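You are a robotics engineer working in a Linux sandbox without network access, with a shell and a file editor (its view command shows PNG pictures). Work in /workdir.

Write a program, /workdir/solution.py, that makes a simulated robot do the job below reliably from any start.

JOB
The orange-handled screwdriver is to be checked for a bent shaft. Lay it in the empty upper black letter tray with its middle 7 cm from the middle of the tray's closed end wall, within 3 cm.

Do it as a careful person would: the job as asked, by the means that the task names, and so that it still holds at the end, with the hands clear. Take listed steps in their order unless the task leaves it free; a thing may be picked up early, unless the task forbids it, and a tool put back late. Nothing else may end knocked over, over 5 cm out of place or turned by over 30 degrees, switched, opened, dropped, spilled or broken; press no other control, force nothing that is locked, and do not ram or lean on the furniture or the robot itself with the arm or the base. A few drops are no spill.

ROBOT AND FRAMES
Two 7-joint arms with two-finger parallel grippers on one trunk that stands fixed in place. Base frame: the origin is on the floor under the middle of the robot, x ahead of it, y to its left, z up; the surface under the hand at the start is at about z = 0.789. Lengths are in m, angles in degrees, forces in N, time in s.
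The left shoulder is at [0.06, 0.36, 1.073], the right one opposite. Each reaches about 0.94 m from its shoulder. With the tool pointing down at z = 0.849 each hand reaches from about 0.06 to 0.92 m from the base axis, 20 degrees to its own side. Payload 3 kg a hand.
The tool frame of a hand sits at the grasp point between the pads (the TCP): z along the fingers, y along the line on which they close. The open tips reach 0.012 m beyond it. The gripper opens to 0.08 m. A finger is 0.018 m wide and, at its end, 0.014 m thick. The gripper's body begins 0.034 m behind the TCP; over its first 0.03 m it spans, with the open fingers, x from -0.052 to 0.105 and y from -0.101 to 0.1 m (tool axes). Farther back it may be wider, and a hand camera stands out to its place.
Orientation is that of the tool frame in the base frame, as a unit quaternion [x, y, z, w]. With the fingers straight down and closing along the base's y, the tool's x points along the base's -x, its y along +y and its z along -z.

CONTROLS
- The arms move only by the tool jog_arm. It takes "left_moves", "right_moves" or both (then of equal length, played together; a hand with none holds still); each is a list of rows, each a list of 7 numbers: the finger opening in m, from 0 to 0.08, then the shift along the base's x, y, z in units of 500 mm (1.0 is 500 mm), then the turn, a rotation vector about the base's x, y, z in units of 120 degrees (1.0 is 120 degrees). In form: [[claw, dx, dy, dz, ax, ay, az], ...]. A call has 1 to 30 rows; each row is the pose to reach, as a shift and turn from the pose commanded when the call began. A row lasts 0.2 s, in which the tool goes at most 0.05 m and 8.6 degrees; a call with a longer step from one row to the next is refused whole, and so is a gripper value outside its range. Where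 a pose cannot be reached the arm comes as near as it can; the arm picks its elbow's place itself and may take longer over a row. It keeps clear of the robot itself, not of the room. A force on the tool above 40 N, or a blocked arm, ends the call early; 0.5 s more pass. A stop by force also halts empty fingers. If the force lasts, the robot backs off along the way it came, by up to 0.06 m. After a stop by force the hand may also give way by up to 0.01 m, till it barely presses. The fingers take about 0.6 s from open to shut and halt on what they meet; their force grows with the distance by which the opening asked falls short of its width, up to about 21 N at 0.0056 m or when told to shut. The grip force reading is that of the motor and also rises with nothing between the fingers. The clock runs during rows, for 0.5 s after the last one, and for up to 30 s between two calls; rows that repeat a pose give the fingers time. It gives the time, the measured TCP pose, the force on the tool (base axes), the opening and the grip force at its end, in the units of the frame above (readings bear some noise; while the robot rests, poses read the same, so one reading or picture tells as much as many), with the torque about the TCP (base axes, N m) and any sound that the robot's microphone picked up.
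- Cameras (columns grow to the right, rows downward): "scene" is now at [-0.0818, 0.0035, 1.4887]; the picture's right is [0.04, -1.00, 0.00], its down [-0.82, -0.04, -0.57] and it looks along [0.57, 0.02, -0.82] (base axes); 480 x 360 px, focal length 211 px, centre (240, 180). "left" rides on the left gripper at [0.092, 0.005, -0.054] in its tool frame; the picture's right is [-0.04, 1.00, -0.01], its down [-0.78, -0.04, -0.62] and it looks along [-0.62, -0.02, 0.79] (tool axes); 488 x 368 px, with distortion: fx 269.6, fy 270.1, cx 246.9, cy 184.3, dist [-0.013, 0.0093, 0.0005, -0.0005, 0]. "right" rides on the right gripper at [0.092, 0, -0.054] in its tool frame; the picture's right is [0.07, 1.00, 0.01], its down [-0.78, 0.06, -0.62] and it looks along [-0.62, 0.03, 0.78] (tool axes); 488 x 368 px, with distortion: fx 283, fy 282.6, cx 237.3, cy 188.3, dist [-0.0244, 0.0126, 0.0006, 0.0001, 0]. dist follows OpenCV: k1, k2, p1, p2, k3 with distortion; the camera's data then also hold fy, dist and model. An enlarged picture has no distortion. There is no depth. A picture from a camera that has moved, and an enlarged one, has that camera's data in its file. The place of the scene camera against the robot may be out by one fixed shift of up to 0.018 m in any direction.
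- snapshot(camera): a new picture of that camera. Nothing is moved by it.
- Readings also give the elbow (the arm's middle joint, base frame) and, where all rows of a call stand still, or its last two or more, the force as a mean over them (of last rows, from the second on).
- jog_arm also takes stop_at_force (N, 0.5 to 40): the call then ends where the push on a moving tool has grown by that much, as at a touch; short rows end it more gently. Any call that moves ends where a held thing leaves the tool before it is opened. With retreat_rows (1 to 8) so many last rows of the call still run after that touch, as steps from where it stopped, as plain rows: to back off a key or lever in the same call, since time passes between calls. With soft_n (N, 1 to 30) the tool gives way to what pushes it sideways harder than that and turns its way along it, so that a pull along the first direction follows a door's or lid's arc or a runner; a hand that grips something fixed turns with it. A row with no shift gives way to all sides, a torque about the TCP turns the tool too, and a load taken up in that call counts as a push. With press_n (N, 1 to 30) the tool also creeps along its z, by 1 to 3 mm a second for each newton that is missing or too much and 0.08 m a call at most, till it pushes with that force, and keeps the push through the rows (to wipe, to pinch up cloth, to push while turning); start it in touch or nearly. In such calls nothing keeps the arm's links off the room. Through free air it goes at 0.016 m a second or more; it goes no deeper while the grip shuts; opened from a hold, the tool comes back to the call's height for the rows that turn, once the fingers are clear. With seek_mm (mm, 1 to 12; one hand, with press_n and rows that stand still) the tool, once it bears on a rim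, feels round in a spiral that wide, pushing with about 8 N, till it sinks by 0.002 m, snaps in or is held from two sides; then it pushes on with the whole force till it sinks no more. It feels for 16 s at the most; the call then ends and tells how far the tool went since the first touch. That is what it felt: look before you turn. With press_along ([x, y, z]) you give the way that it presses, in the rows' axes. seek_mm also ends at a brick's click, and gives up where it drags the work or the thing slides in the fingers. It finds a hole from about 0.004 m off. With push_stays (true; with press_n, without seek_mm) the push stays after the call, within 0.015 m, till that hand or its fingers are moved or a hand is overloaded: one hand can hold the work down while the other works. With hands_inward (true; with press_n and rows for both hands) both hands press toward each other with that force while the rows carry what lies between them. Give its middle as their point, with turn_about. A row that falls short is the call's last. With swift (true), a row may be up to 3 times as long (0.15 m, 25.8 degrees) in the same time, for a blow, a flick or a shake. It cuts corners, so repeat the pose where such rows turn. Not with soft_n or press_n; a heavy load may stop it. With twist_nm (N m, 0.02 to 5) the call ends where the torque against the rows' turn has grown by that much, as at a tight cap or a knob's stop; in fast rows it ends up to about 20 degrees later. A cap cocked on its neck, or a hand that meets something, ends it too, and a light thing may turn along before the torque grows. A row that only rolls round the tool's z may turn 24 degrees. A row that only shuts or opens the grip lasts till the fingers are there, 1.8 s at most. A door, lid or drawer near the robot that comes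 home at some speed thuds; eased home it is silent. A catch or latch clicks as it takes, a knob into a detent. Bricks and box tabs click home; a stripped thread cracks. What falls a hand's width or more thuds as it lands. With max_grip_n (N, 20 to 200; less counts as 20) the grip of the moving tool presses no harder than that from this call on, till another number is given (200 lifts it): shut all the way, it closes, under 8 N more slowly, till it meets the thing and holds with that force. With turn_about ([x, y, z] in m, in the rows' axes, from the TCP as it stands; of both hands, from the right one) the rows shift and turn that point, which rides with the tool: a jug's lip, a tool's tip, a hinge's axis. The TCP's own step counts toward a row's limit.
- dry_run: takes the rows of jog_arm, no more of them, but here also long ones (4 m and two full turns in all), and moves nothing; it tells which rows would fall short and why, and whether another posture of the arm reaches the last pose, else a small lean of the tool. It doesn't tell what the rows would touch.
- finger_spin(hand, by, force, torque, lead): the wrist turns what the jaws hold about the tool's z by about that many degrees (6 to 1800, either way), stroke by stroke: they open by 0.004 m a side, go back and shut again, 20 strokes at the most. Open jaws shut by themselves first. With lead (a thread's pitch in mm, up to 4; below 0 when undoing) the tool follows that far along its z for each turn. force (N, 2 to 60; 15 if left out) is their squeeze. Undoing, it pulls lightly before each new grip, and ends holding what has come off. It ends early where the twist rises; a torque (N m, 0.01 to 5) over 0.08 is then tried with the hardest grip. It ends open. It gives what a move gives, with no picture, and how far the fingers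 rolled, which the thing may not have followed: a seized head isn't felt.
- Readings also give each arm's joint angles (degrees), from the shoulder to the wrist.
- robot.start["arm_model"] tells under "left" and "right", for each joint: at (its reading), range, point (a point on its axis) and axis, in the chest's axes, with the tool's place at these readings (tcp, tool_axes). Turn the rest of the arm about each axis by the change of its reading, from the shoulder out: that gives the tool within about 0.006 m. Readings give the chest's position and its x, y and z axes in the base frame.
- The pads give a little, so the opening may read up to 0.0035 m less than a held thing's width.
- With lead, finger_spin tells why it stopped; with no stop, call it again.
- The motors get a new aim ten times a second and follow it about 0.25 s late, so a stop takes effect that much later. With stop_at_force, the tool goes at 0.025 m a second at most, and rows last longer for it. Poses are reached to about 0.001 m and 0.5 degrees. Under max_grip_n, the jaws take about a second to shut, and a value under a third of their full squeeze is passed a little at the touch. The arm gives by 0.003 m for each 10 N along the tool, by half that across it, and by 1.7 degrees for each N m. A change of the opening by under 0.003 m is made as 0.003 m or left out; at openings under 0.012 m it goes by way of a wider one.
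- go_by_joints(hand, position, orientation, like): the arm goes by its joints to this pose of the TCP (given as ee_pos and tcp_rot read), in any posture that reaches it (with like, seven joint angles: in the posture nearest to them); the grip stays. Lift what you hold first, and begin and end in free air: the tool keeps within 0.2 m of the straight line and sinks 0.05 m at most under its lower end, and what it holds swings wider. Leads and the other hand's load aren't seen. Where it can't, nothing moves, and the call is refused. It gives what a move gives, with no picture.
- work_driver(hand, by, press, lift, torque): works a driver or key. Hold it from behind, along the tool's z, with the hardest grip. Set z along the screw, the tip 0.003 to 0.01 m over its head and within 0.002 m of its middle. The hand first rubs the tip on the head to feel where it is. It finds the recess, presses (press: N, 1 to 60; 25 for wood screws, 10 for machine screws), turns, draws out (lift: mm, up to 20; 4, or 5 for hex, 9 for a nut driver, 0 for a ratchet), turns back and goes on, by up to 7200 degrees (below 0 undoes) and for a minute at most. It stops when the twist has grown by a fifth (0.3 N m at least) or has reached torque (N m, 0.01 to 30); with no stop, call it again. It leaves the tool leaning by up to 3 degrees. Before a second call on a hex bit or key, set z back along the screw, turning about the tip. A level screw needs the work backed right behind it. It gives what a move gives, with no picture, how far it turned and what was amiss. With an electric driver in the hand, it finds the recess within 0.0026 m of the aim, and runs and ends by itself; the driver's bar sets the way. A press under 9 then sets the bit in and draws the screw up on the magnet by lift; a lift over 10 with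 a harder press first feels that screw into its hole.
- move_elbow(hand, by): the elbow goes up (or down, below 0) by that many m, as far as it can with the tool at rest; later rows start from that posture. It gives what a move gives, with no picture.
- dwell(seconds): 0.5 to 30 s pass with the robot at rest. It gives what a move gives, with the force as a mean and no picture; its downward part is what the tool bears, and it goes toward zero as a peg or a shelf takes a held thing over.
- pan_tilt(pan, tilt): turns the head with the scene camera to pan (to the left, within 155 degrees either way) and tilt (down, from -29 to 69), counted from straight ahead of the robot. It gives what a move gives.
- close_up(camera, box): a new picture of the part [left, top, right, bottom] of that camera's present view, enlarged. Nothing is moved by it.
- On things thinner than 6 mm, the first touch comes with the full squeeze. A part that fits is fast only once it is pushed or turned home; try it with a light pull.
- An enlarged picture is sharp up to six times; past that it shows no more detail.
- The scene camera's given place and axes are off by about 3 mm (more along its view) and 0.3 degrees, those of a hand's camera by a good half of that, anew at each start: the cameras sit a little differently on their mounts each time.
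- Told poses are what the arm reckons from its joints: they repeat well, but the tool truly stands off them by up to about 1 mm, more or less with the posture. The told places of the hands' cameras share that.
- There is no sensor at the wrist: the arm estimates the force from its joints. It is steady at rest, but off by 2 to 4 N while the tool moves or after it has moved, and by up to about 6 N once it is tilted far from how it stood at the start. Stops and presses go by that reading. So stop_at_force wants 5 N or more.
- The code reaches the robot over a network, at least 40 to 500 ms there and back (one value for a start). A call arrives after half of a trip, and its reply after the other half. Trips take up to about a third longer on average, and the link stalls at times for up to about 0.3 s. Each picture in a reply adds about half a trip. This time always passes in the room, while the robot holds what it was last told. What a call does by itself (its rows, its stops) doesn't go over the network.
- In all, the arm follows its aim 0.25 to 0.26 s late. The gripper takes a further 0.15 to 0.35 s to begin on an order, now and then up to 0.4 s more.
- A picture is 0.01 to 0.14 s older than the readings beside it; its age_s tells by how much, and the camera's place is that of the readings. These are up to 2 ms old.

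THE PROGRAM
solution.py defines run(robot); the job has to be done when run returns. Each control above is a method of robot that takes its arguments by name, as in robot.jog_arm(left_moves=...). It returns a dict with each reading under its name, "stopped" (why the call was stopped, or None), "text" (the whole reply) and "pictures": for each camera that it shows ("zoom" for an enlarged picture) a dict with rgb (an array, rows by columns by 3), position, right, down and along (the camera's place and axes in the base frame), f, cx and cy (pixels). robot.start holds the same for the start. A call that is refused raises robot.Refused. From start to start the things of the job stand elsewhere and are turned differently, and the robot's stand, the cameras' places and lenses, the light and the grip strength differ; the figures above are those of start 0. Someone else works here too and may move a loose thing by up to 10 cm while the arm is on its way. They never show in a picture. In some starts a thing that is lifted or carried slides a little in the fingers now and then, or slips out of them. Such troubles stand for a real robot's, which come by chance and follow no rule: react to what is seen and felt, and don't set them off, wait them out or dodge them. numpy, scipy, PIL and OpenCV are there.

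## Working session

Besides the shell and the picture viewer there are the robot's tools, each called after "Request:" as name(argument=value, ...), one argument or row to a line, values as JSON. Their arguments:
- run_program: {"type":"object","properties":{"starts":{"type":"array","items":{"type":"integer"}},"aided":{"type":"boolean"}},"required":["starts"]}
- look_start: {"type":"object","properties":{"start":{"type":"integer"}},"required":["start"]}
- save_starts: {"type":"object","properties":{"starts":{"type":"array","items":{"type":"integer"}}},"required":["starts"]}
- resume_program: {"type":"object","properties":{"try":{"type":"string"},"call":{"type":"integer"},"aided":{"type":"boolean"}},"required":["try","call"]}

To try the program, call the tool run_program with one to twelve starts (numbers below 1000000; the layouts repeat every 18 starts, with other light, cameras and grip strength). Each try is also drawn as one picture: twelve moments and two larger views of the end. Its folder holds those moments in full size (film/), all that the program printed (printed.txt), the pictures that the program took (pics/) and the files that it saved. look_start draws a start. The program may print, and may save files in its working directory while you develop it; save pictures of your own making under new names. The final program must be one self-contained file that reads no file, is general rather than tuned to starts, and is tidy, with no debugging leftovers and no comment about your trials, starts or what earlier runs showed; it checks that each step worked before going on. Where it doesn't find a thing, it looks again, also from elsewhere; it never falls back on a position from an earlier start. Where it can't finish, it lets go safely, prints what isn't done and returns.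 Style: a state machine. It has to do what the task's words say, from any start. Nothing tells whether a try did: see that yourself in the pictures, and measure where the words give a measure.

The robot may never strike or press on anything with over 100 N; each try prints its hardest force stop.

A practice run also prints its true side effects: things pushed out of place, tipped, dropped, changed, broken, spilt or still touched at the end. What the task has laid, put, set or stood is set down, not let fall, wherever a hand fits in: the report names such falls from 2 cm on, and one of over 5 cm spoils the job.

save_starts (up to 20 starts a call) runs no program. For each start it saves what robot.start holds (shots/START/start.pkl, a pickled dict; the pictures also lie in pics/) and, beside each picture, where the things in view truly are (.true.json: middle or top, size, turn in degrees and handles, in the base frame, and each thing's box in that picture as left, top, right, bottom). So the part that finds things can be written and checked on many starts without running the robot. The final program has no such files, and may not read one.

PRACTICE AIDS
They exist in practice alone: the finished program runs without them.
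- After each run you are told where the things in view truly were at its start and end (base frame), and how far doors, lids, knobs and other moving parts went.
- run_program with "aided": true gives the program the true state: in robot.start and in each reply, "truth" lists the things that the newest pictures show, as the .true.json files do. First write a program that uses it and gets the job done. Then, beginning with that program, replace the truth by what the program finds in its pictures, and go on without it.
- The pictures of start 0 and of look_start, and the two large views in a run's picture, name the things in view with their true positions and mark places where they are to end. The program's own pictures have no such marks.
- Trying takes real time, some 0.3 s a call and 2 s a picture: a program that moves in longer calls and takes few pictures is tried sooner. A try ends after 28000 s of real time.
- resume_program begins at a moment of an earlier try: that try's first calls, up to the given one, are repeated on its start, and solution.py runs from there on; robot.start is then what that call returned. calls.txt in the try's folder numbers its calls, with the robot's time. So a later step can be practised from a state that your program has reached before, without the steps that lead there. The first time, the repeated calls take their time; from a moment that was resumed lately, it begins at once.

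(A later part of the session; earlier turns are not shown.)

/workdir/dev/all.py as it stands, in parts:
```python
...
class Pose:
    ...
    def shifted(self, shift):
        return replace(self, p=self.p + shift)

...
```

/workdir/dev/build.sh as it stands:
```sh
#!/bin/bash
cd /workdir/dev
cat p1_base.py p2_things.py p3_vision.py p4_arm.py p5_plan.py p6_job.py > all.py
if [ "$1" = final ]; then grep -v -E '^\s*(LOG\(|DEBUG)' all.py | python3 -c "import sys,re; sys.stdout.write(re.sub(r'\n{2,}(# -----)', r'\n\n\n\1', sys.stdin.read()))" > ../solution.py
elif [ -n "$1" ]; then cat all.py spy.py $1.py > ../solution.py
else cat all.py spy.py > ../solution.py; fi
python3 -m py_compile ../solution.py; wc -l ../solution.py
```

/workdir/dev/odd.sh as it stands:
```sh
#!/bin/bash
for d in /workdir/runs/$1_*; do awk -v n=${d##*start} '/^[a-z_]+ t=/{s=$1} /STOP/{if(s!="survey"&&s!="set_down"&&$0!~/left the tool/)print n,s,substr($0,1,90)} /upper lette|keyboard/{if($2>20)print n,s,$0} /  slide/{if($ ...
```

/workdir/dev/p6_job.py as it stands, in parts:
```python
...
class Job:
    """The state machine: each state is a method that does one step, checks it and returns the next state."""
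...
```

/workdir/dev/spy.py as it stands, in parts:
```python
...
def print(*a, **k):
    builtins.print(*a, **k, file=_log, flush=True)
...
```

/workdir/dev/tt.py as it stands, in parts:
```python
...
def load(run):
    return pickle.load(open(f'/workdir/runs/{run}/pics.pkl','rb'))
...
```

```bash
cd /workdir; dev/odd.sh 019; for d in runs/019_*; do echo == $d; grep -E 'DRY|^choose|^grasp|^nudge|: |Error' $d/log.txt | grep -v -E '^left_|STOP' | cut -c1-120 | head -24; done
```

```text
== runs/019_start2013
choose t=36 p=7 drverr [ 3.4  2.  -2.1] 2.3 L-1 dip 3 at [ 0.022 -0.188  0.015] yaw 2
nudge t=41 p=7 right press 0 op 0.060 lean 25 go [-0.008 -0.068 -0.003]
choose t=71 p=11 drverr [ 2.8 -0.4 -2.7] 1.1 L-1 dip 3 at [ 0.024 -0.247  0.014] yaw -3
    DRY 7 left: row 2, 3, 4, 5, 6, 7 (row 2: joint 1 at its end (1 is at the shoulder); short by 0.128 m and 15.0 degree
    DRY 7 left: row 2, 3, 4, 5, 6 (row 2: joint 1 at its end (1 is at the shoulder); short by 0.128 m and 15.0 degrees; 
    DRY 8 left: row 3, 4, 5, 6, 7 (row 3: the arm would meet the other arm; short by 0.124 m and 26.0 degrees; another p
    DRY 8 left: row 3, 4, 5, 6, 7 (row 3: the arm would meet the other arm; short by 0.124 m and 26.0 degrees; another p
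    DRY 7 left: row 2, 3, 4, 5, 6 (row 2: the arm would meet the other arm; short by 0.184 m and 21.0 degrees; another p
    DRY 7 left: row 2, 3, 4, 5, 6, 7 (row 2: the arm would meet the other arm; short by 0.184 m and 21.0 degrees; anothe
    DRY 8 left: row 3, 4, 5, 6, 7 (row 3: the arm would meet the other arm; short by 0.135 m and 28.0 degrees; another p
    DRY 7 left: row 3, 4, 5, 6 (row 3: the arm would meet the other arm; short by 0.135 m and 28.0 degrees; another post
    DRY 7 left: row 2, 3, 4, 5, 6 (row 2: the arm would meet the other arm; short by 0.139 m and 16.0 degrees; another p
    DRY 7 left: row 2, 3, 4, 5, 6 (row 2: the arm would meet the other arm; short by 0.139 m and 16.0 degrees; another p
    DRY 7 left: row 2, 3, 4, 5 (row 2: the arm would meet the other arm; short by 0.138 m and 17.0 degrees; another post
    DRY 7 left: row 2, 3, 4, 5, 6 (row 2: the arm would meet the other arm; short by 0.138 m and 17.0 degrees; another p
    DRY 7 left: row 2, 3, 4, 5, 6, 7 (row 2: the arm would meet the other arm; short by 0.139 m and 29.0 degrees; anothe
    DRY 7 left: row 2, 3, 4, 5, 6, 7 (row 2: the arm would meet the other arm; short by 0.139 m and 29.0 degrees; anothe
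    DRY 7 left: row 2, 3, 4, 5 (row 2: the arm would meet the other arm; short by 0.173 m and 20.0 degrees; another post
    DRY 7 left: row 2, 3, 4, 5, 6, 7 (row 2: the arm would meet the other arm; short by 0.173 m and 20.0 degrees; anothe
    DRY 8 left: row 3, 4, 5, 6, 7 (row 3: the arm would meet the other arm; short by 0.123 m and 26.0 degrees; another p
    DRY 8 left: row 3, 4, 5, 6, 7 (row 3: the arm would meet the other arm; short by 0.123 m and 26.0 degrees; another p
    DRY 7 left: row 3, 4, 5, 6 (row 3: the arm would meet the other arm; short by 0.178 m and 37.0 degrees; another post
    DRY 7 left: row 3, 4, 5, 6 (row 3: the arm would meet the other arm; short by 0.178 m and 37.0 degrees; another post
grasp t=80 p=11 left rev 0 pitch 0 roll -8 op 0.058 interim 0
== runs/019_start2014
choose t=34 p=7 drverr [-0.5 -1.  -3.1] -0.1 L3 dip 3 at [ 0.132 -0.306  0.016] yaw 6
grasp t=38 p=7 right rev 0 pitch 0 roll 0 op 0.060 interim 1
  slide 0 mm 0.90 (0: 0.90)
choose t=84 p=14 drverr [ 0.4  1.  -2.7] 1.9 L3 dip 3 at [-0.034  0.014  0.081] yaw -27
    DRY 7 left: row 2, 3, 4, 5, 6, 7 (row 2: the arm would meet the other arm; short by 0.135 m and 18.0 degrees; no cle
    DRY 6 left: row 2, 3, 4, 5, 6 (row 2: the arm would meet the other arm; short by 0.135 m and 18.0 degrees; no clear 
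    DRY 7 left: row 2, 3, 4, 5, 6, 7 (row 2: the arm would meet the other arm; short by 0.123 m and 15.0 degrees; no cle
    DRY 6 left: row 2, 3, 4, 5, 6 (row 2: the arm would meet the other arm; short by 0.123 m and 15.0 degrees; no clear 
    DRY 7 left: row 2, 3, 4, 5, 6, 7 (row 2: the arm would meet the other arm; short by 0.12 m and 14.0 degrees; no clea
    DRY 6 left: row 2, 3, 4, 5, 6 (row 2: the arm would meet the other arm; short by 0.12 m and 14.0 degrees; no clear p
    DRY 8 left: row 2, 3, 4, 5, 6, 7, 8 (row 2: the arm would meet the other arm; short by 0.016 m and 7.0 degrees; no c
    DRY 8 left: row 2, 3, 4, 5, 6, 7, 8 (row 2: the arm would meet the other arm; short by 0.016 m and 7.0 degrees; no c
    DRY 8 left: row 2, 3, 4, 5, 6, 7, 8 (row 2: the arm would meet the other arm; short by 0.011 m and 5.0 degrees; no c
    DRY 8 left: row 2, 3, 4, 5, 6, 7, 8 (row 2: the arm would meet the other arm; short by 0.011 m and 5.0 degrees; no c
    DRY 8 left: row 3, 4, 5, 6, 7, 8 (row 3: the arm would meet the other arm; short by 0.11 m and 51.0 degrees; no clea
    DRY 8 left: row 3, 4, 5, 6, 7, 8 (row 3: the arm would meet the other arm; short by 0.11 m and 51.0 degrees; no clea
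    DRY 8 left: row 2, 3, 4, 5, 6, 7, 8 (row 2: the arm would meet the other arm; short by 0.006 m and 3.0 degrees; no c
    DRY 8 left: row 2, 3, 4, 5, 6, 7, 8 (row 2: the arm would meet the other arm; short by 0.006 m and 3.0 degrees; no c
    DRY 8 left: row 3, 4, 5, 6, 7, 8 (row 3: the arm would meet the other arm; short by 0.101 m and 48.0 degrees; no cle
    DRY 8 left: row 3, 4, 5, 6, 7, 8 (row 3: the arm would meet the other arm; short by 0.101 m and 48.0 degrees; no cle
    DRY 7 left: row 2, 3, 4, 5, 6, 7 (row 2: the arm would meet the other arm; short by 0.12 m and 16.0 degrees; no clea
    DRY 6 left: row 2, 3, 4, 5, 6 (row 2: the arm would meet the other arm; short by 0.12 m and 16.0 degrees; no clear p
    DRY 6 left: row 2, 3, 4, 5, 6 (row 2: the arm would meet the other arm; short by 0.12 m and 17.0 degrees; no clear p
    DRY 7 left: row 2, 3, 4, 5, 6, 7 (row 2: the arm would meet the other arm; short by 0.12 m and 17.0 degrees; no clea
== runs/019_start2022
choose t=35 p=7 drverr [-0.5  0.9 -2.8] -0.5 L2 dip 3 at [ 0.055 -0.222  0.014] yaw -12
nudge t=40 p=7 right press 0 op 0.059 lean 0 go [-0.008 -0.037 -0.   ]
choose t=67 p=11 drverr [-0.3  1.5 -2.8] 0.9 L2 dip 3 at [ 0.05  -0.248  0.014] yaw -11
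    DRY 8 left: row 3, 4, 5, 6, 7 (row 3: the arm would meet the other arm; short by 0.117 m and 27.0 degrees; another p
    DRY 8 left: row 3, 4, 5, 6, 7 (row 3: the arm would meet the other arm; short by 0.117 m and 27.0 degrees; another p
    DRY 8 left: row 3, 4, 5, 6, 7, 8 (row 3: the arm would meet the other arm; short by 0.128 m and 29.0 degrees; anothe
    DRY 8 left: row 3, 4, 5, 6, 7, 8 (row 3: the arm would meet the other arm; short by 0.128 m and 29.0 degrees; anothe
grasp t=72 p=11 left rev 1 pitch -5 roll 0 op 0.058 interim 0
    SND heard: thud
carry: the screwdriver slipped out of the fingers
choose t=105 p=16 drverr [-2.2  1.2 -3.1] 1.3 L2 dip 3 at [ 0.065 -0.254  0.014] yaw 41
    DRY 6 left: row 2, 3, 4, 5, 6 (row 2: the arm would meet the other arm; short by 0.192 m and 26.0 degrees; another p
    DRY 6 left: row 2, 3, 4, 5, 6 (row 2: the arm would meet the other arm; short by 0.192 m and 26.0 degrees; another p
    DRY 6 left: row 2, 3, 4, 5, 6 (row 2: the arm would meet the other arm; short by 0.184 m and 31.0 degrees; another p
    DRY 8 left: row 2, 3, 4, 5, 6 (row 2: the arm would meet the other arm; short by 0.184 m and 31.0 degrees; another p
    DRY 6 left: row 2, 3, 4, 5 (row 2: the arm would meet the other arm; short by 0.159 m and 22.0 degrees; another post
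    DRY 6 left: row 2, 3, 4, 5 (row 2: the arm would meet the other arm; short by 0.159 m and 22.0 degrees; another post
grasp t=110 p=16 left rev 1 pitch -10 roll -8 op 0.044 interim 0
  slide 0 mm 0.96 (0: 0.96)
Done: the screwdriver lies in the upper tray, 0.1 cm from the place asked for.
```

```bash
cd /workdir/dev; cat > rare.py <<'EOF'

_carry = Job.carry
def carry(self):
    if not hasattr(self, 'once'):
        self.once = 1; arm = self.carrier; y = self.trays.p[1]
        if y < 0.06: print('harness: trays'); self.trays = self.trays.shifted(np.array([-0.04, -0.03, 0]))
        elif y < 0.13: print('harness: slide'); arm.load = arm.load.shifted(0.015 * arm.load.R[:, 0])
        else:
            print('harness: give up'); _carry(self); return self.give_up
    return _carry(self)
Job.carry = carry
EOF
./build.sh rare
```

```text
1451 ../solution.py
```

Request:
run_program(
  starts=[2005,2010,2011],
  aided=true,
)

```text
start 2005: the program ran to its end; ended at 90 s after 49 calls; force stops 0; side effects: none; picture: runs/020_start2005/film.png
truly, at the start (base frame, m): cross screwdriver middle [0.678, -0.193, 0.72], turned 5.0 degrees; upper letter tray inside top [0.646, 0.059, 0.764], turned -3.0 degrees; upper letter tray middle [0.646, 0.059, 0.79], turned -3.0 degrees; keyboard middle [0.625, -0.465, 0.717], turned -96.0 degrees; lower letter tray middle [0.646, 0.059, 0.733], turned -3.0 degrees; order form middle [0.646, 0.059, 0.708], its own corners [[0.779, -0.048, 0.708], [0.791, 0.149, 0.708], [0.512, 0.165, 0.709], [0.501, -0.032, 0.708]], 100% lying open; payment leaflet middle [0.885, -0.37, 0.705], its own corners [[1.035, -0.451, 0.705], [1.012, -0.255, 0.705], [0.735, -0.288, 0.705], [0.758, -0.484, 0.705]], 100%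 lying open; HDMI cable box middle [0.871, 0.052, 0.827], turned 88.0 degrees
truly, at the end (base frame, m): cross screwdriver middle [0.72, 0.058, 0.78], turned 58.0 degrees; upper letter tray inside top [0.646, 0.059, 0.764], turned -3.0 degrees; upper letter tray middle [0.646, 0.059, 0.79], turned -3.0 degrees

start 2010: the program ran to its end; ended at 169 s after 91 calls; force stops 1, the hardest at 40 N; side effects: none; picture: runs/020_start2010/film.png
truly, at the start (base frame, m): cross screwdriver middle [0.605, -0.086, 0.709], turned 9.0 degrees; upper letter tray inside top [0.613, 0.116, 0.754], turned 1.0 degrees; upper letter tray middle [0.613, 0.116, 0.778], turned 1.0 degrees; lower letter tray middle [0.613, 0.116, 0.723], turned 1.0 degrees; order form middle [0.613, 0.116, 0.699], its own corners [[0.751, 0.021, 0.699], [0.749, 0.214, 0.699], [0.476, 0.212, 0.699], [0.477, 0.018, 0.698]], 100% lying open; HDMI cable box middle [0.863, 0.138, 0.815], turned 68.0 degrees; keyboard middle [0.593, -0.408, 0.708], turned -73.0 degrees; HDMI cable box middle [0.888, 0.128, 0.815], turned 68.0 degrees; cable display middle [0.92, 0.113, 0.834], turned 68.0 degrees; HDMI cable box middle [0.913, 0.118, 0.815], turned 68.0 degrees; HDMI cable box middle [0.938, 0.109, 0.815], turned 68.0 degrees; HDMI cable box middle [0.963, 0.099, 0.815], turned 68.0 degrees; prepaid card middle [0.824, -0.068, 0.696], turned 15.0 degrees
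truly, at the end (base frame, m): cross screwdriver middle [0.691, 0.117, 0.764], turned 63.0 degrees; upper letter tray inside top [0.614, 0.117, 0.754], turned 1.0 degrees; upper letter tray middle [0.614, 0.117, 0.778], turned 1.0 degrees

start 2011: the program ran to its end; ended at 89 s after 42 calls; force stops 0; side effects: none; picture: runs/020_start2011/film.png
truly, at the start (base frame, m): cross screwdriver middle [0.688, -0.13, 0.818], turned 2.0 degrees; upper letter tray inside top [0.585, 0.162, 0.867], turned 7.0 degrees; upper letter tray middle [0.585, 0.162, 0.896], turned 7.0 degrees; lower letter tray middle [0.585, 0.162, 0.832], turned 7.0 degrees; order form middle [0.585, 0.162, 0.804], its own corners [[0.754, 0.071, 0.804], [0.727, 0.291, 0.805], [0.416, 0.253, 0.805], [0.443, 0.033, 0.804]], 100% lying open; HDMI cable box middle [0.867, 0.173, 0.938], turned 107.0 degrees; prepaid card middle [0.838, -0.032, 0.801], turned 53.0 degrees; keyboard middle [0.651, -0.468, 0.815], turned -85.0 degrees; HDMI cable box middle [0.896, 0.182, 0.938], turned 107.0 degrees; HDMI cable box middle [0.925, 0.191, 0.938], turned 107.0 degrees; payment leaflet middle [0.934, -0.264, 0.801], its own corners [[1.116, -0.324, 0.801], [1.052, -0.112, 0.801], [0.752, -0.203, 0.801], [0.817, -0.415, 0.801]], 100% lying open; cable display middle [0.935, 0.192, 0.959], turned 107.0 degrees; HDMI cable box middle [0.954, 0.2, 0.938], turned 107.0 degrees; HDMI cable box middle [0.983, 0.209, 0.938], turned 107.0 degrees
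truly, at the end (base frame, m): cross screwdriver middle [0.689, -0.13, 0.818], turned 3.0 degrees; upper letter tray inside top [0.585, 0.162, 0.867], turned 7.0 degrees; upper letter tray middle [0.585, 0.162, 0.896], turned 7.0 degrees
```

```bash
cd /workdir; for d in runs/020_*; do echo == $d; sed -n '/^harness/,$p' $d/log.txt | grep -v -E '^left_|    T ' | cut -c1-130 | head -24; done
```

```text
== runs/020_start2005
harness: slide
  slide -16 mm 0.89 (0: 0.20)
carry t=61 p=10
  slide 0 mm 0.84 (0: 0.84)
  trays left 0.90 0.0010 far 0.90
set_down t=64 p=12
    STOP 71.6 stopped in row 11 (right hand): force [1.3, -1.1, 0.7] 0.0319
  dz 0.0009
find t=76 p=12 trayerr [0.1 2.  1. ] -0.3 L-3
  trays scene 1.00 0.0006 far 1.00
  driver share 0.97 L 0.203 -> 0.203
finish t=86 p=15 drverr [ 1.5 -3.2 -3.1] -0.9 L-3 dip 3 at [ 0.05  -0.048  0.074] yaw 57
Done: the screwdriver lies in the upper tray, 0.2 cm from the place asked for.
== runs/020_start2010
harness: slide
  slide -14 mm 0.81 (0: 0.32)
carry t=141 p=22
  slide 0 mm 0.84 (0: 0.84)
  trays left 0.93 0.0009 far 0.94
set_down t=144 p=24
    STOP 152.4 stopped in row 15 (right hand): force [1.2, 1.0, -0.1] 0.0249
  dz 0.0004
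find t=156 p=24 trayerr [-0.1  0.2 -0.1] -0.4 L0
  trays scene 1.00 0.0003 far 1.00
  driver share 0.98 L 0.177 -> 0.177
finish t=166 p=27 drverr [-4.9 -1.7  0.6] 3.1 L1 dip 3 at [ 0.053 -0.045  0.072] yaw 66
Done: the screwdriver lies in the upper tray, 0.3 cm from the place asked for.
== runs/020_start2011
harness: give up
  slide 0 mm 0.86 (0: 0.86)
  trays left 0.92 0.0007 far 0.91
give_up t=61 p=11 at [ 0.009 -0.296  0.017] yaw 2
    STOP 79.8 stopped in row 15 (right hand): force [0.5, 0.2, -0.4] 0.0357
Not done: the screwdriver is not laid at its place in the upper tray, as it took too many steps.
```

```bash
cd /workdir; ls; ls dev; ls runs | tail -20; cat runs/020_start2010/log.txt | cut -c1-220 | head -150
```

```text
__pycache__
dev
pics
runs
shots
solution.py
start0
a.png
all.py
b.png
build.sh
drop.py
lay.py
lay2.py
lefty.py
log.sh
m0.png
m1.png
m2.png
meas.py
odd.sh
p1_base.py
p2_things.py
p2_things0.py
p3_vision.py
p4_arm.py
p5_plan.py
p6_job.py
plan0.py
proto.py
quiet.py
rare.py
show.py
slide.py
spy.py
sub.py
t1.py
t2.py
t3.py
t4.py
t5.py
t6.py
t7.py
t8.py
t9.py
tf.py
tl.py
tm.py
ts.py
tt.py
tv.py
xlib.py
016_start70
017_start2001
017_start2002
017_start2003
017_start2004
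017_start2005
017_start2006
017_start2007
017_start2008
017_start2009
017_start2010
017_start2011
017_start2012
018_start2004
019_start2013
019_start2014
019_start2022
020_start2005
020_start2010
020_start2011
    T 0.0 start cross screw [0.605, -0.086, 0.709] 9.0 0 [[-93, 124, 244], [-45, 116, 245]] 0.0799
    T 0.0 start upper lette [0.613, 0.116, 0.778] 1.0 0
    T 0.0 start keyboard [0.593, -0.408, 0.708] -73.0 0
survey t=0 p=0
  share 0.99
  before touch t=13 p=4 trayerr [ 1.   1.2 -0.8] -0.4 L0
    STOP 25.5 stopped in row 15 (left hand): force [-1.0, 3.8, -1.2] 0.0799
find t=26 p=4 trayerr [ 0.9  1.2 -0.1] -0.4 L0
  driver share 0.98 L 0.177 -> 0.177
choose t=37 p=7 drverr [-2.  -1.3 -2.7] -0.6 L1 dip 3 at [-0.058 -0.211  0.013] yaw 9
grasp t=37 p=7 right rev 0 pitch -5 roll 8 op 0.054 interim 0
    T 44.5 jog_arm cross screw [0.618, -0.03, 0.706] 8.0 101 [[-76, 47, 72], [-28, 48, 64]] 0.054
  again 0.10 d 0.0167
grasp: the screwdriver is no longer where it was
recover t=45 p=8
find t=45 p=8 trayerr [ 0.9  1.2 -0.1] -0.4 L0
  trays scene 1.00 0.0005 far 1.00
  driver share 0.98 L 0.177 -> 0.177
choose t=54 p=11 drverr [-2.   1.7  0.3] 3.0 L1 dip 3 at [-0.044 -0.154  0.013] yaw 11
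nudge t=59 p=11 right press 8 op 0.013 lean 30 go [ 0.006 -0.029  0.001]
  again 0.96 d 0.0028
    T 74.5 jog_arm cross screw [0.618, -0.029, 0.706] 16.0 101 [[23, -64, 17], [24, -15, 13]] 0.0129
    STOP 74.5 stopped in row 13 (right hand): force [1.1, 2.2, -1.0] 0.0129
  touch dz -0.0045
    T 75.9 jog_arm cross screw [0.619, -0.03, 0.706] 20.0 101 [[21, -64, 17], [25, -16, 10]] 0.0129
    STOP 75.9 stopped in row 4 (right hand): the force on the tool passed its limit at 40 N (the readings are from after the stop); the commanded pose is now the measured one [-0.7, 2.0, -1.1] 0.0129
find t=77 p=12 trayerr [ 0.9  1.2 -0.1] -0.4 L0
  trays scene 1.00 0.0004 far 1.00
  driver share 0.99 L 0.177 -> 0.177
choose t=86 p=15 drverr [-2.3  0.9  0.4] 4.0 L1 dip 3 at [-0.041 -0.164  0.013] yaw 23
nudge t=91 p=15 right press 0 op 0.080 lean 30 go [ 0.033 -0.077 -0.003]
  again 0.99 d 0.0032
  touch dz 0.0008
    T 108.9 jog_arm cross screw [0.639, -0.071, 0.706] 58.0 101 [[-5, -99, 10], [22, -59, 7]] 0.0799
find t=111 p=16 trayerr [ 0.9  1.2 -0.1] -0.4 L0
  trays scene 1.00 0.0004 far 1.00
  driver share 0.95 L 0.177 -> 0.177
choose t=120 p=19 drverr [-3.6 -1.3  0.4] 3.3 L1 dip 3 at [-0.001 -0.231  0.013] yaw 63
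grasp t=120 p=19 right rev 0 pitch 0 roll 0 op 0.054 interim 0
  again 0.87 d 0.0030
  width 0.0249 of 0.0285
  gripped
carry t=136 p=21
harness: slide
    T 137.9 jog_arm cross screw [0.641, -0.073, 0.854] 60.0 102 [[-45, -3, 8], [3, 1, 5]] 0.0249
    T 141.2 jog_arm cross screw [0.684, 0.104, 0.854] 63.0 94 [[-45, -2, 8], [3, 0, 5]] 0.0249
  slide -14 mm 0.81 (0: 0.32)
carry t=141 p=22
    T 144.2 jog_arm cross screw [0.689, 0.117, 0.853] 62.0 94 [[-46, -3, 8], [3, 0, 4]] 0.0249
  slide 0 mm 0.84 (0: 0.84)
  trays left 0.93 0.0009 far 0.94
set_down t=144 p=24
    T 148.7 jog_arm cross screw [0.69, 0.117, 0.773] 63.0 94 [[-45, -3, 8], [4, 0, 5]] 0.0249
    T 152.4 jog_arm cross screw [0.69, 0.117, 0.765] 63.0 95 [[-45, -3, 8], [4, 0, 5]] 0.0249
    STOP 152.4 stopped in row 15 (right hand): force [1.2, 1.0, -0.1] 0.0249
  dz 0.0004
find t=156 p=24 trayerr [-0.1  0.2 -0.1] -0.4 L0
  trays scene 1.00 0.0003 far 1.00
  driver share 0.98 L 0.177 -> 0.177
finish t=166 p=27 drverr [-4.9 -1.7  0.6] 3.1 L1 dip 3 at [ 0.053 -0.045  0.072] yaw 66
Done: the screwdriver lies in the upper tray, 0.3 cm from the place asked for.
```

```bash
cd /workdir/dev; wc -l p*.py; cat build.sh; cat p1_base.py p2_things.py
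```

```text
   75 p1_base.py
  197 p2_things.py
   53 p2_things0.py
  393 p3_vision.py
  158 p4_arm.py
  238 p5_plan.py
  326 p6_job.py
   36 plan0.py
   97 proto.py
 1573 total
#!/bin/bash
cd /workdir/dev
cat p1_base.py p2_things.py p3_vision.py p4_arm.py p5_plan.py p6_job.py > all.py
if [ "$1" = final ]; then grep -v -E '^\s*(LOG\(|DEBUG)' all.py | python3 -c "import sys,re; sys.stdout.write(re.sub(r'\n{2,}(# -----)', r'\n\n\n\1', sys.stdin.read()))" > ../solution.py
elif [ -n "$1" ]; then cat all.py spy.py $1.py > ../solution.py
else cat all.py spy.py > ../solution.py; fi
python3 -m py_compile ../solution.py; wc -l ../solution.py
"""Lay the orange-handled screwdriver in the upper letter tray, 7 cm from its closed end wall."""
import contextlib
import copy
import heapq
import itertools
from collections import namedtuple
from dataclasses import dataclass, replace

import cv2
import numpy as np
from scipy import ndimage, optimize, spatial
from scipy.spatial.transform import Rotation

GOAL_DISTANCE = 0.07


# ---------------------------------------------------------------- geometry

UP = np.array([0.0, 0.0, 1.0])
FINGERS_DOWN = np.diag([-1.0, 1.0, -1.0])


def turn(axis, degrees):
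    c, s = np.cos(np.radians(degrees)), np.sin(np.radians(degrees))
    i, j = {"x": (1, 2), "y": (2, 0), "z": (0, 1)}[axis]
    matrix = np.eye(3)
    matrix[[i, i, j, j], [i, j, i, j]] = c, -s, s, c
    return matrix


def unit(vector):
    return vector / (np.linalg.norm(vector, axis=-1, keepdims=True) + 1e-12)


def heading(vector):
    return np.degrees(np.arctan2(vector[1], vector[0]))


@dataclass
class Pose:
    """A frame: its origin p and its axes, the columns of R."""
    p: np.ndarray
    R: np.ndarray

    def __matmul__(self, other):
        return Pose(self.to_base(other.p), self.R @ other.R)

    def inverse(self):
        return Pose(-self.p @ self.R, self.R.T)

    def to_base(self, points):
        return np.asarray(points) @ self.R.T + self.p

    def to_own(self, points):
        return (np.asarray(points) - self.p) @ self.R

    def shifted(self, shift):
        return replace(self, p=self.p + shift)

    def at_height(self, z):
        return self.shifted((z - self.p[2]) * UP)


def box_distance(points, low, high):
    """Signed distance of points from an axis-parallel box."""
    out = np.maximum(np.asarray(low) - points, points - np.asarray(high))
    return np.linalg.norm(np.maximum(out, 0), axis=-1) + np.minimum(out.max(-1), 0)


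def box_skin(low, high, step):
    """Points that cover the faces of a box."""
    ticks = [np.linspace(a, b, int(np.ceil((b - a) / step)) + 1) for a, b in zip(low, high)]
    grid = np.stack(np.meshgrid(*ticks), -1).reshape(-1, 3)
    return grid[(np.isclose(grid, low) | np.isclose(grid, high)).any(1)]


# ---------------------------------------------------------------- the things and the hand

@dataclass
class Thing(Pose):
    """A thing whose shape is known in proportions of its length; pose and length are measured."""
    length: float

    def at(self, proportions):
        return self.to_base(np.asarray(proportions) * self.length)

    def placed(self, pose):
        return replace(self, p=pose.p, R=pose.R)

    def varied(self, change):
        """The thing shifted (0:3) and turned (3:6) in its own axes and scaled (6)."""
        return replace(self, p=self.to_base(change[:3]), length=self.length * (1 + change[6]),
                       R=self.R @ Rotation.from_rotvec(change[3:6]).as_matrix())


class Trays(Thing):
    """The two stacked letter trays: the origin is on the desk under their middle, x points to the closed end."""
    HALF_WIDTH, INNER_HALF_WIDTH, INNER_END = 0.3685, 0.35, 0.485
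    STOREY, FLOOR, RIM = 0.1875, 0.197, 0.375
    # The part of a side wall that looks dark; its glossy top edge does not.
    SIDE_WALL = np.array([[-0.498, 0.3675, 0], [0.498, 0.3675, 0], [0.498, 0.3675, 0.178],
                          [-0.355, 0.3675, 0.178], [-0.498, 0.3675, 0.07]])

    @property
    def desk_z(self):
        return self.p[2]

    @property
    def floor_z(self):
        return self.desk_z + self.FLOOR * self.length

    @property
    def rim_z(self):
        return self.desk_z + self.RIM * self.length

    @property
    def travel_z(self):
        return self.rim_z + 0.055

    @property
    def goal(self):
        return self.at([self.INNER_END, 0, self.FLOOR]) - GOAL_DISTANCE * self.R[:, 0]

    def covers(self, points):
        x, y, _ = self.to_own(points).T / self.length
        return (abs(x) < 0.5) & (abs(y) < self.HALF_WIDTH)

    def ground_z(self, points):
        return np.where(self.covers(points), self.floor_z, self.desk_z)

    def plates(self):
        """Floors and walls as polygons, in proportions."""
        for level in (0, self.STOREY):
            left, right = (self.SIDE_WALL * [1, side, 1] + level * UP for side in (1, -1))
            yield from (left, right, np.vstack([left[[0, 1]], right[[1, 0]]]), np.vstack([left[[1, 2]], right[[2, 1]]]))

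    def contour(self, eye):
        """Points that may lie on the outline, in proportions, and the outline's direction at each."""
        points, directions = [], []
        for plate in self.plates():
            for a, b in zip(plate, np.roll(plate, 1, 0)):
                if len(plate) == 5 or a[1] != b[1]:
                    along = np.linspace(a, b, int(np.linalg.norm(b - a) / 0.025) + 2)[1:-1]
                    points.append(along)
                    directions.append(np.tile(unit(b - a), (len(along), 1)))
        return np.vstack(points), np.vstack(directions)

    def wall_distance(self, points):
        """Distances from the walls, and from the space behind the closed end, where a tall display stands."""
        own = self.to_own(points) / self.length
        own[:, 1] = abs(own[:, 1])
        boxes = [((-0.5, self.INNER_HALF_WIDTH, -1), (0.5, self.HALF_WIDTH, self.RIM)),
                 ((self.INNER_END, -1, -1), (0.5, self.HALF_WIDTH, self.RIM)),
                 ((0.57, -1, -1), (1.5, 0.35, 1.0)), ((0.72, -1, -1), (1.5, 0.41, 1.0)),
                 ((0.95, -1, -1), (1.5, 0.5, 1.0))]
        return self.length * np.min([box_distance(own, *box) for box in boxes], 0)

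    def ground_distance(self, points):
        """Distances from the desk and the upper tray's floor."""
        own = self.to_own(points) / self.length
        stack = box_distance(own, (-0.5, -self.HALF_WIDTH, -1), (0.5, self.HALF_WIDTH, self.FLOOR))
        return self.length * np.minimum(own[:, 2], stack)

    def distance_to(self, other):
        """How far the corners lie from those of another sighting."""
        corners = [[0.5, self.HALF_WIDTH, self.RIM], [-0.5, -self.HALF_WIDTH, self.RIM]]
        return np.linalg.norm(self.at(corners) - other.at(corners), axis=1).max()


class Driver(Thing):
    """The screwdriver: the origin is its middle, x points to the tip."""
    PROFILE = np.array([[-0.5, 0.0], [-0.497, 0.026], [-0.486, 0.053], [-0.472, 0.068], [-0.453, 0.078],
                        [-0.36, 0.079], [-0.265, 0.078], [-0.17, 0.07], [-0.125, 0.061], [-0.09, 0.058],
                        [-0.026, 0.064], [-0.002, 0.058], [0.011, 0.04], [0.016, 0.014], [0.48, 0.014],
                        [0.497, 0.005], [0.5, 0.0]])
    CAP, GRIP, COLLAR = -0.455, -0.26, -0.05
    RADIUS, THICKNESS = 0.075, 0.161
    RESTING_DIP = 3.5

    @staticmethod
    def axis(yaw, dip=RESTING_DIP):
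        return (turn("z", yaw) @ turn("y", dip))[:, 0]

    @classmethod
    def along(cls, handle, axis, length):
        """The screwdriver with its handle's middle at that point."""
        R = turn("z", heading(axis)) @ turn("y", -np.degrees(np.arcsin(axis[2])))
        return cls(handle - cls.GRIP * length * axis, R, length)

    @property
    def dip(self):
        return -np.degrees(np.arcsin(self.R[2, 0]))

    @property
    def radius(self):
        return self.RADIUS * self.length

    @property
    def thickness(self):
        return self.THICKNESS * self.length

    @property
    def handle(self):
        return self.at([self.GRIP, 0, 0])

    def resized(self, length):
        return self.along(self.handle, self.R[:, 0], length)

    def resting(self, trays):
        """The screwdriver as it would lie flat at its place."""
        handle = np.r_[self.handle[:2], trays.ground_z(self.handle) + self.radius]
        return self.along(handle, self.axis(heading(self.R[:, 0])), self.length)

    def lies_flat(self, trays):
        ends = [[-0.5, 0, 0], [0.5, 0, 0]]
        return (self.at(ends) - self.resting(trays).at(ends))[:, 2].max() < 0.025

    def rings(self, stations):
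        angles = np.radians(np.arange(0, 360, 22.5))
        radii = np.interp(stations, *self.PROFILE.T)[:, None]
        return np.stack([stations[:, None] + 0 * angles, radii * np.cos(angles), radii * np.sin(angles)], -1)

    def skin(self):
        return self.at(self.rings(np.linspace(-0.5, 0.5, 73)).reshape(-1, 3))

    def plates(self):
        """Convex slices, in proportions."""
        rings = self.rings(self.PROFILE[:, 0])
        return np.concatenate([rings[1:], rings[:-1]], 1)

    def contour(self, eye):
        """Points where rays from the eye graze the surface, in proportions, and the outline's direction at each."""
        eye = self.to_own(eye) / self.length
        points, normals = [], []
        for a, b in zip(self.PROFILE, self.PROFILE[1:]):
            spacing = 0.03 if a[1] == b[1] else 0.01
            x, r = np.linspace(a, b, 2 * int(np.linalg.norm(b - a) / spacing) + 5)[1::2].T
            slope = (b[1] - a[1]) / (b[0] - a[0])
            cosine = (r - slope * (x - eye[0])) / np.hypot(eye[1], eye[2])
            grazed = abs(cosine) < 1
            for side in (1, -1):
                angle = np.arctan2(eye[2], eye[1]) + side * np.arccos(cosine[grazed])
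                points.append(np.c_[x[grazed], r[grazed] * np.cos(angle), r[grazed] * np.sin(angle)])
                normals.append(np.c_[np.full_like(angle, -slope), np.cos(angle), np.sin(angle)])
        points = np.vstack(points)
        return points, unit(np.cross(np.vstack(normals), points - eye))

    def distance_to(self, other):
        """How far the ends of the handle lie from those of another sighting."""
        ends = [[self.CAP, 0, 0], [self.COLLAR, 0, 0]]
        return np.linalg.norm(self.at(ends) - other.at(ends), axis=1).max()


FULLY_OPEN = 0.08
FINGERTIP = 0.012
HAND_PARTS = [
    box_skin((-0.02, -0.102, -0.066), (0.02, 0.102, -0.034), 0.008),
    box_skin((-0.031, -0.102, -0.115), (0.031, 0.102, -0.066), 0.014),
    box_skin((-0.052, -0.017, -0.08), (-0.03, 0.017, -0.042), 0.01),
    box_skin((-0.025, -0.09, -0.15), (0.025, 0.0, -0.115), 0.02),
    box_skin((-0.042, -0.042, -0.29), (0.042, 0.042, -0.115), 0.025),
    box_skin((-0.013, -0.015, -0.013), (0.013, 0.015, 0.013), 0.008) @ turn("y", -38).T + [0.093, 0, -0.064]]
HAND_BODY = np.vstack(HAND_PARTS)
FINGER = np.vstack([box_skin((-0.009, 0, -0.005), (0.009, 0.014, FINGERTIP), 0.006),
                    box_skin((-0.0105, 0.012, -0.034), (0.0105, 0.026, -0.014), 0.008)])


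def fingers(opening):
    """Both fingers as point sets in the tool's frame."""
    finger = FINGER + [0, opening / 2, 0]
    return [finger, finger * [1, -1, 1]]
```

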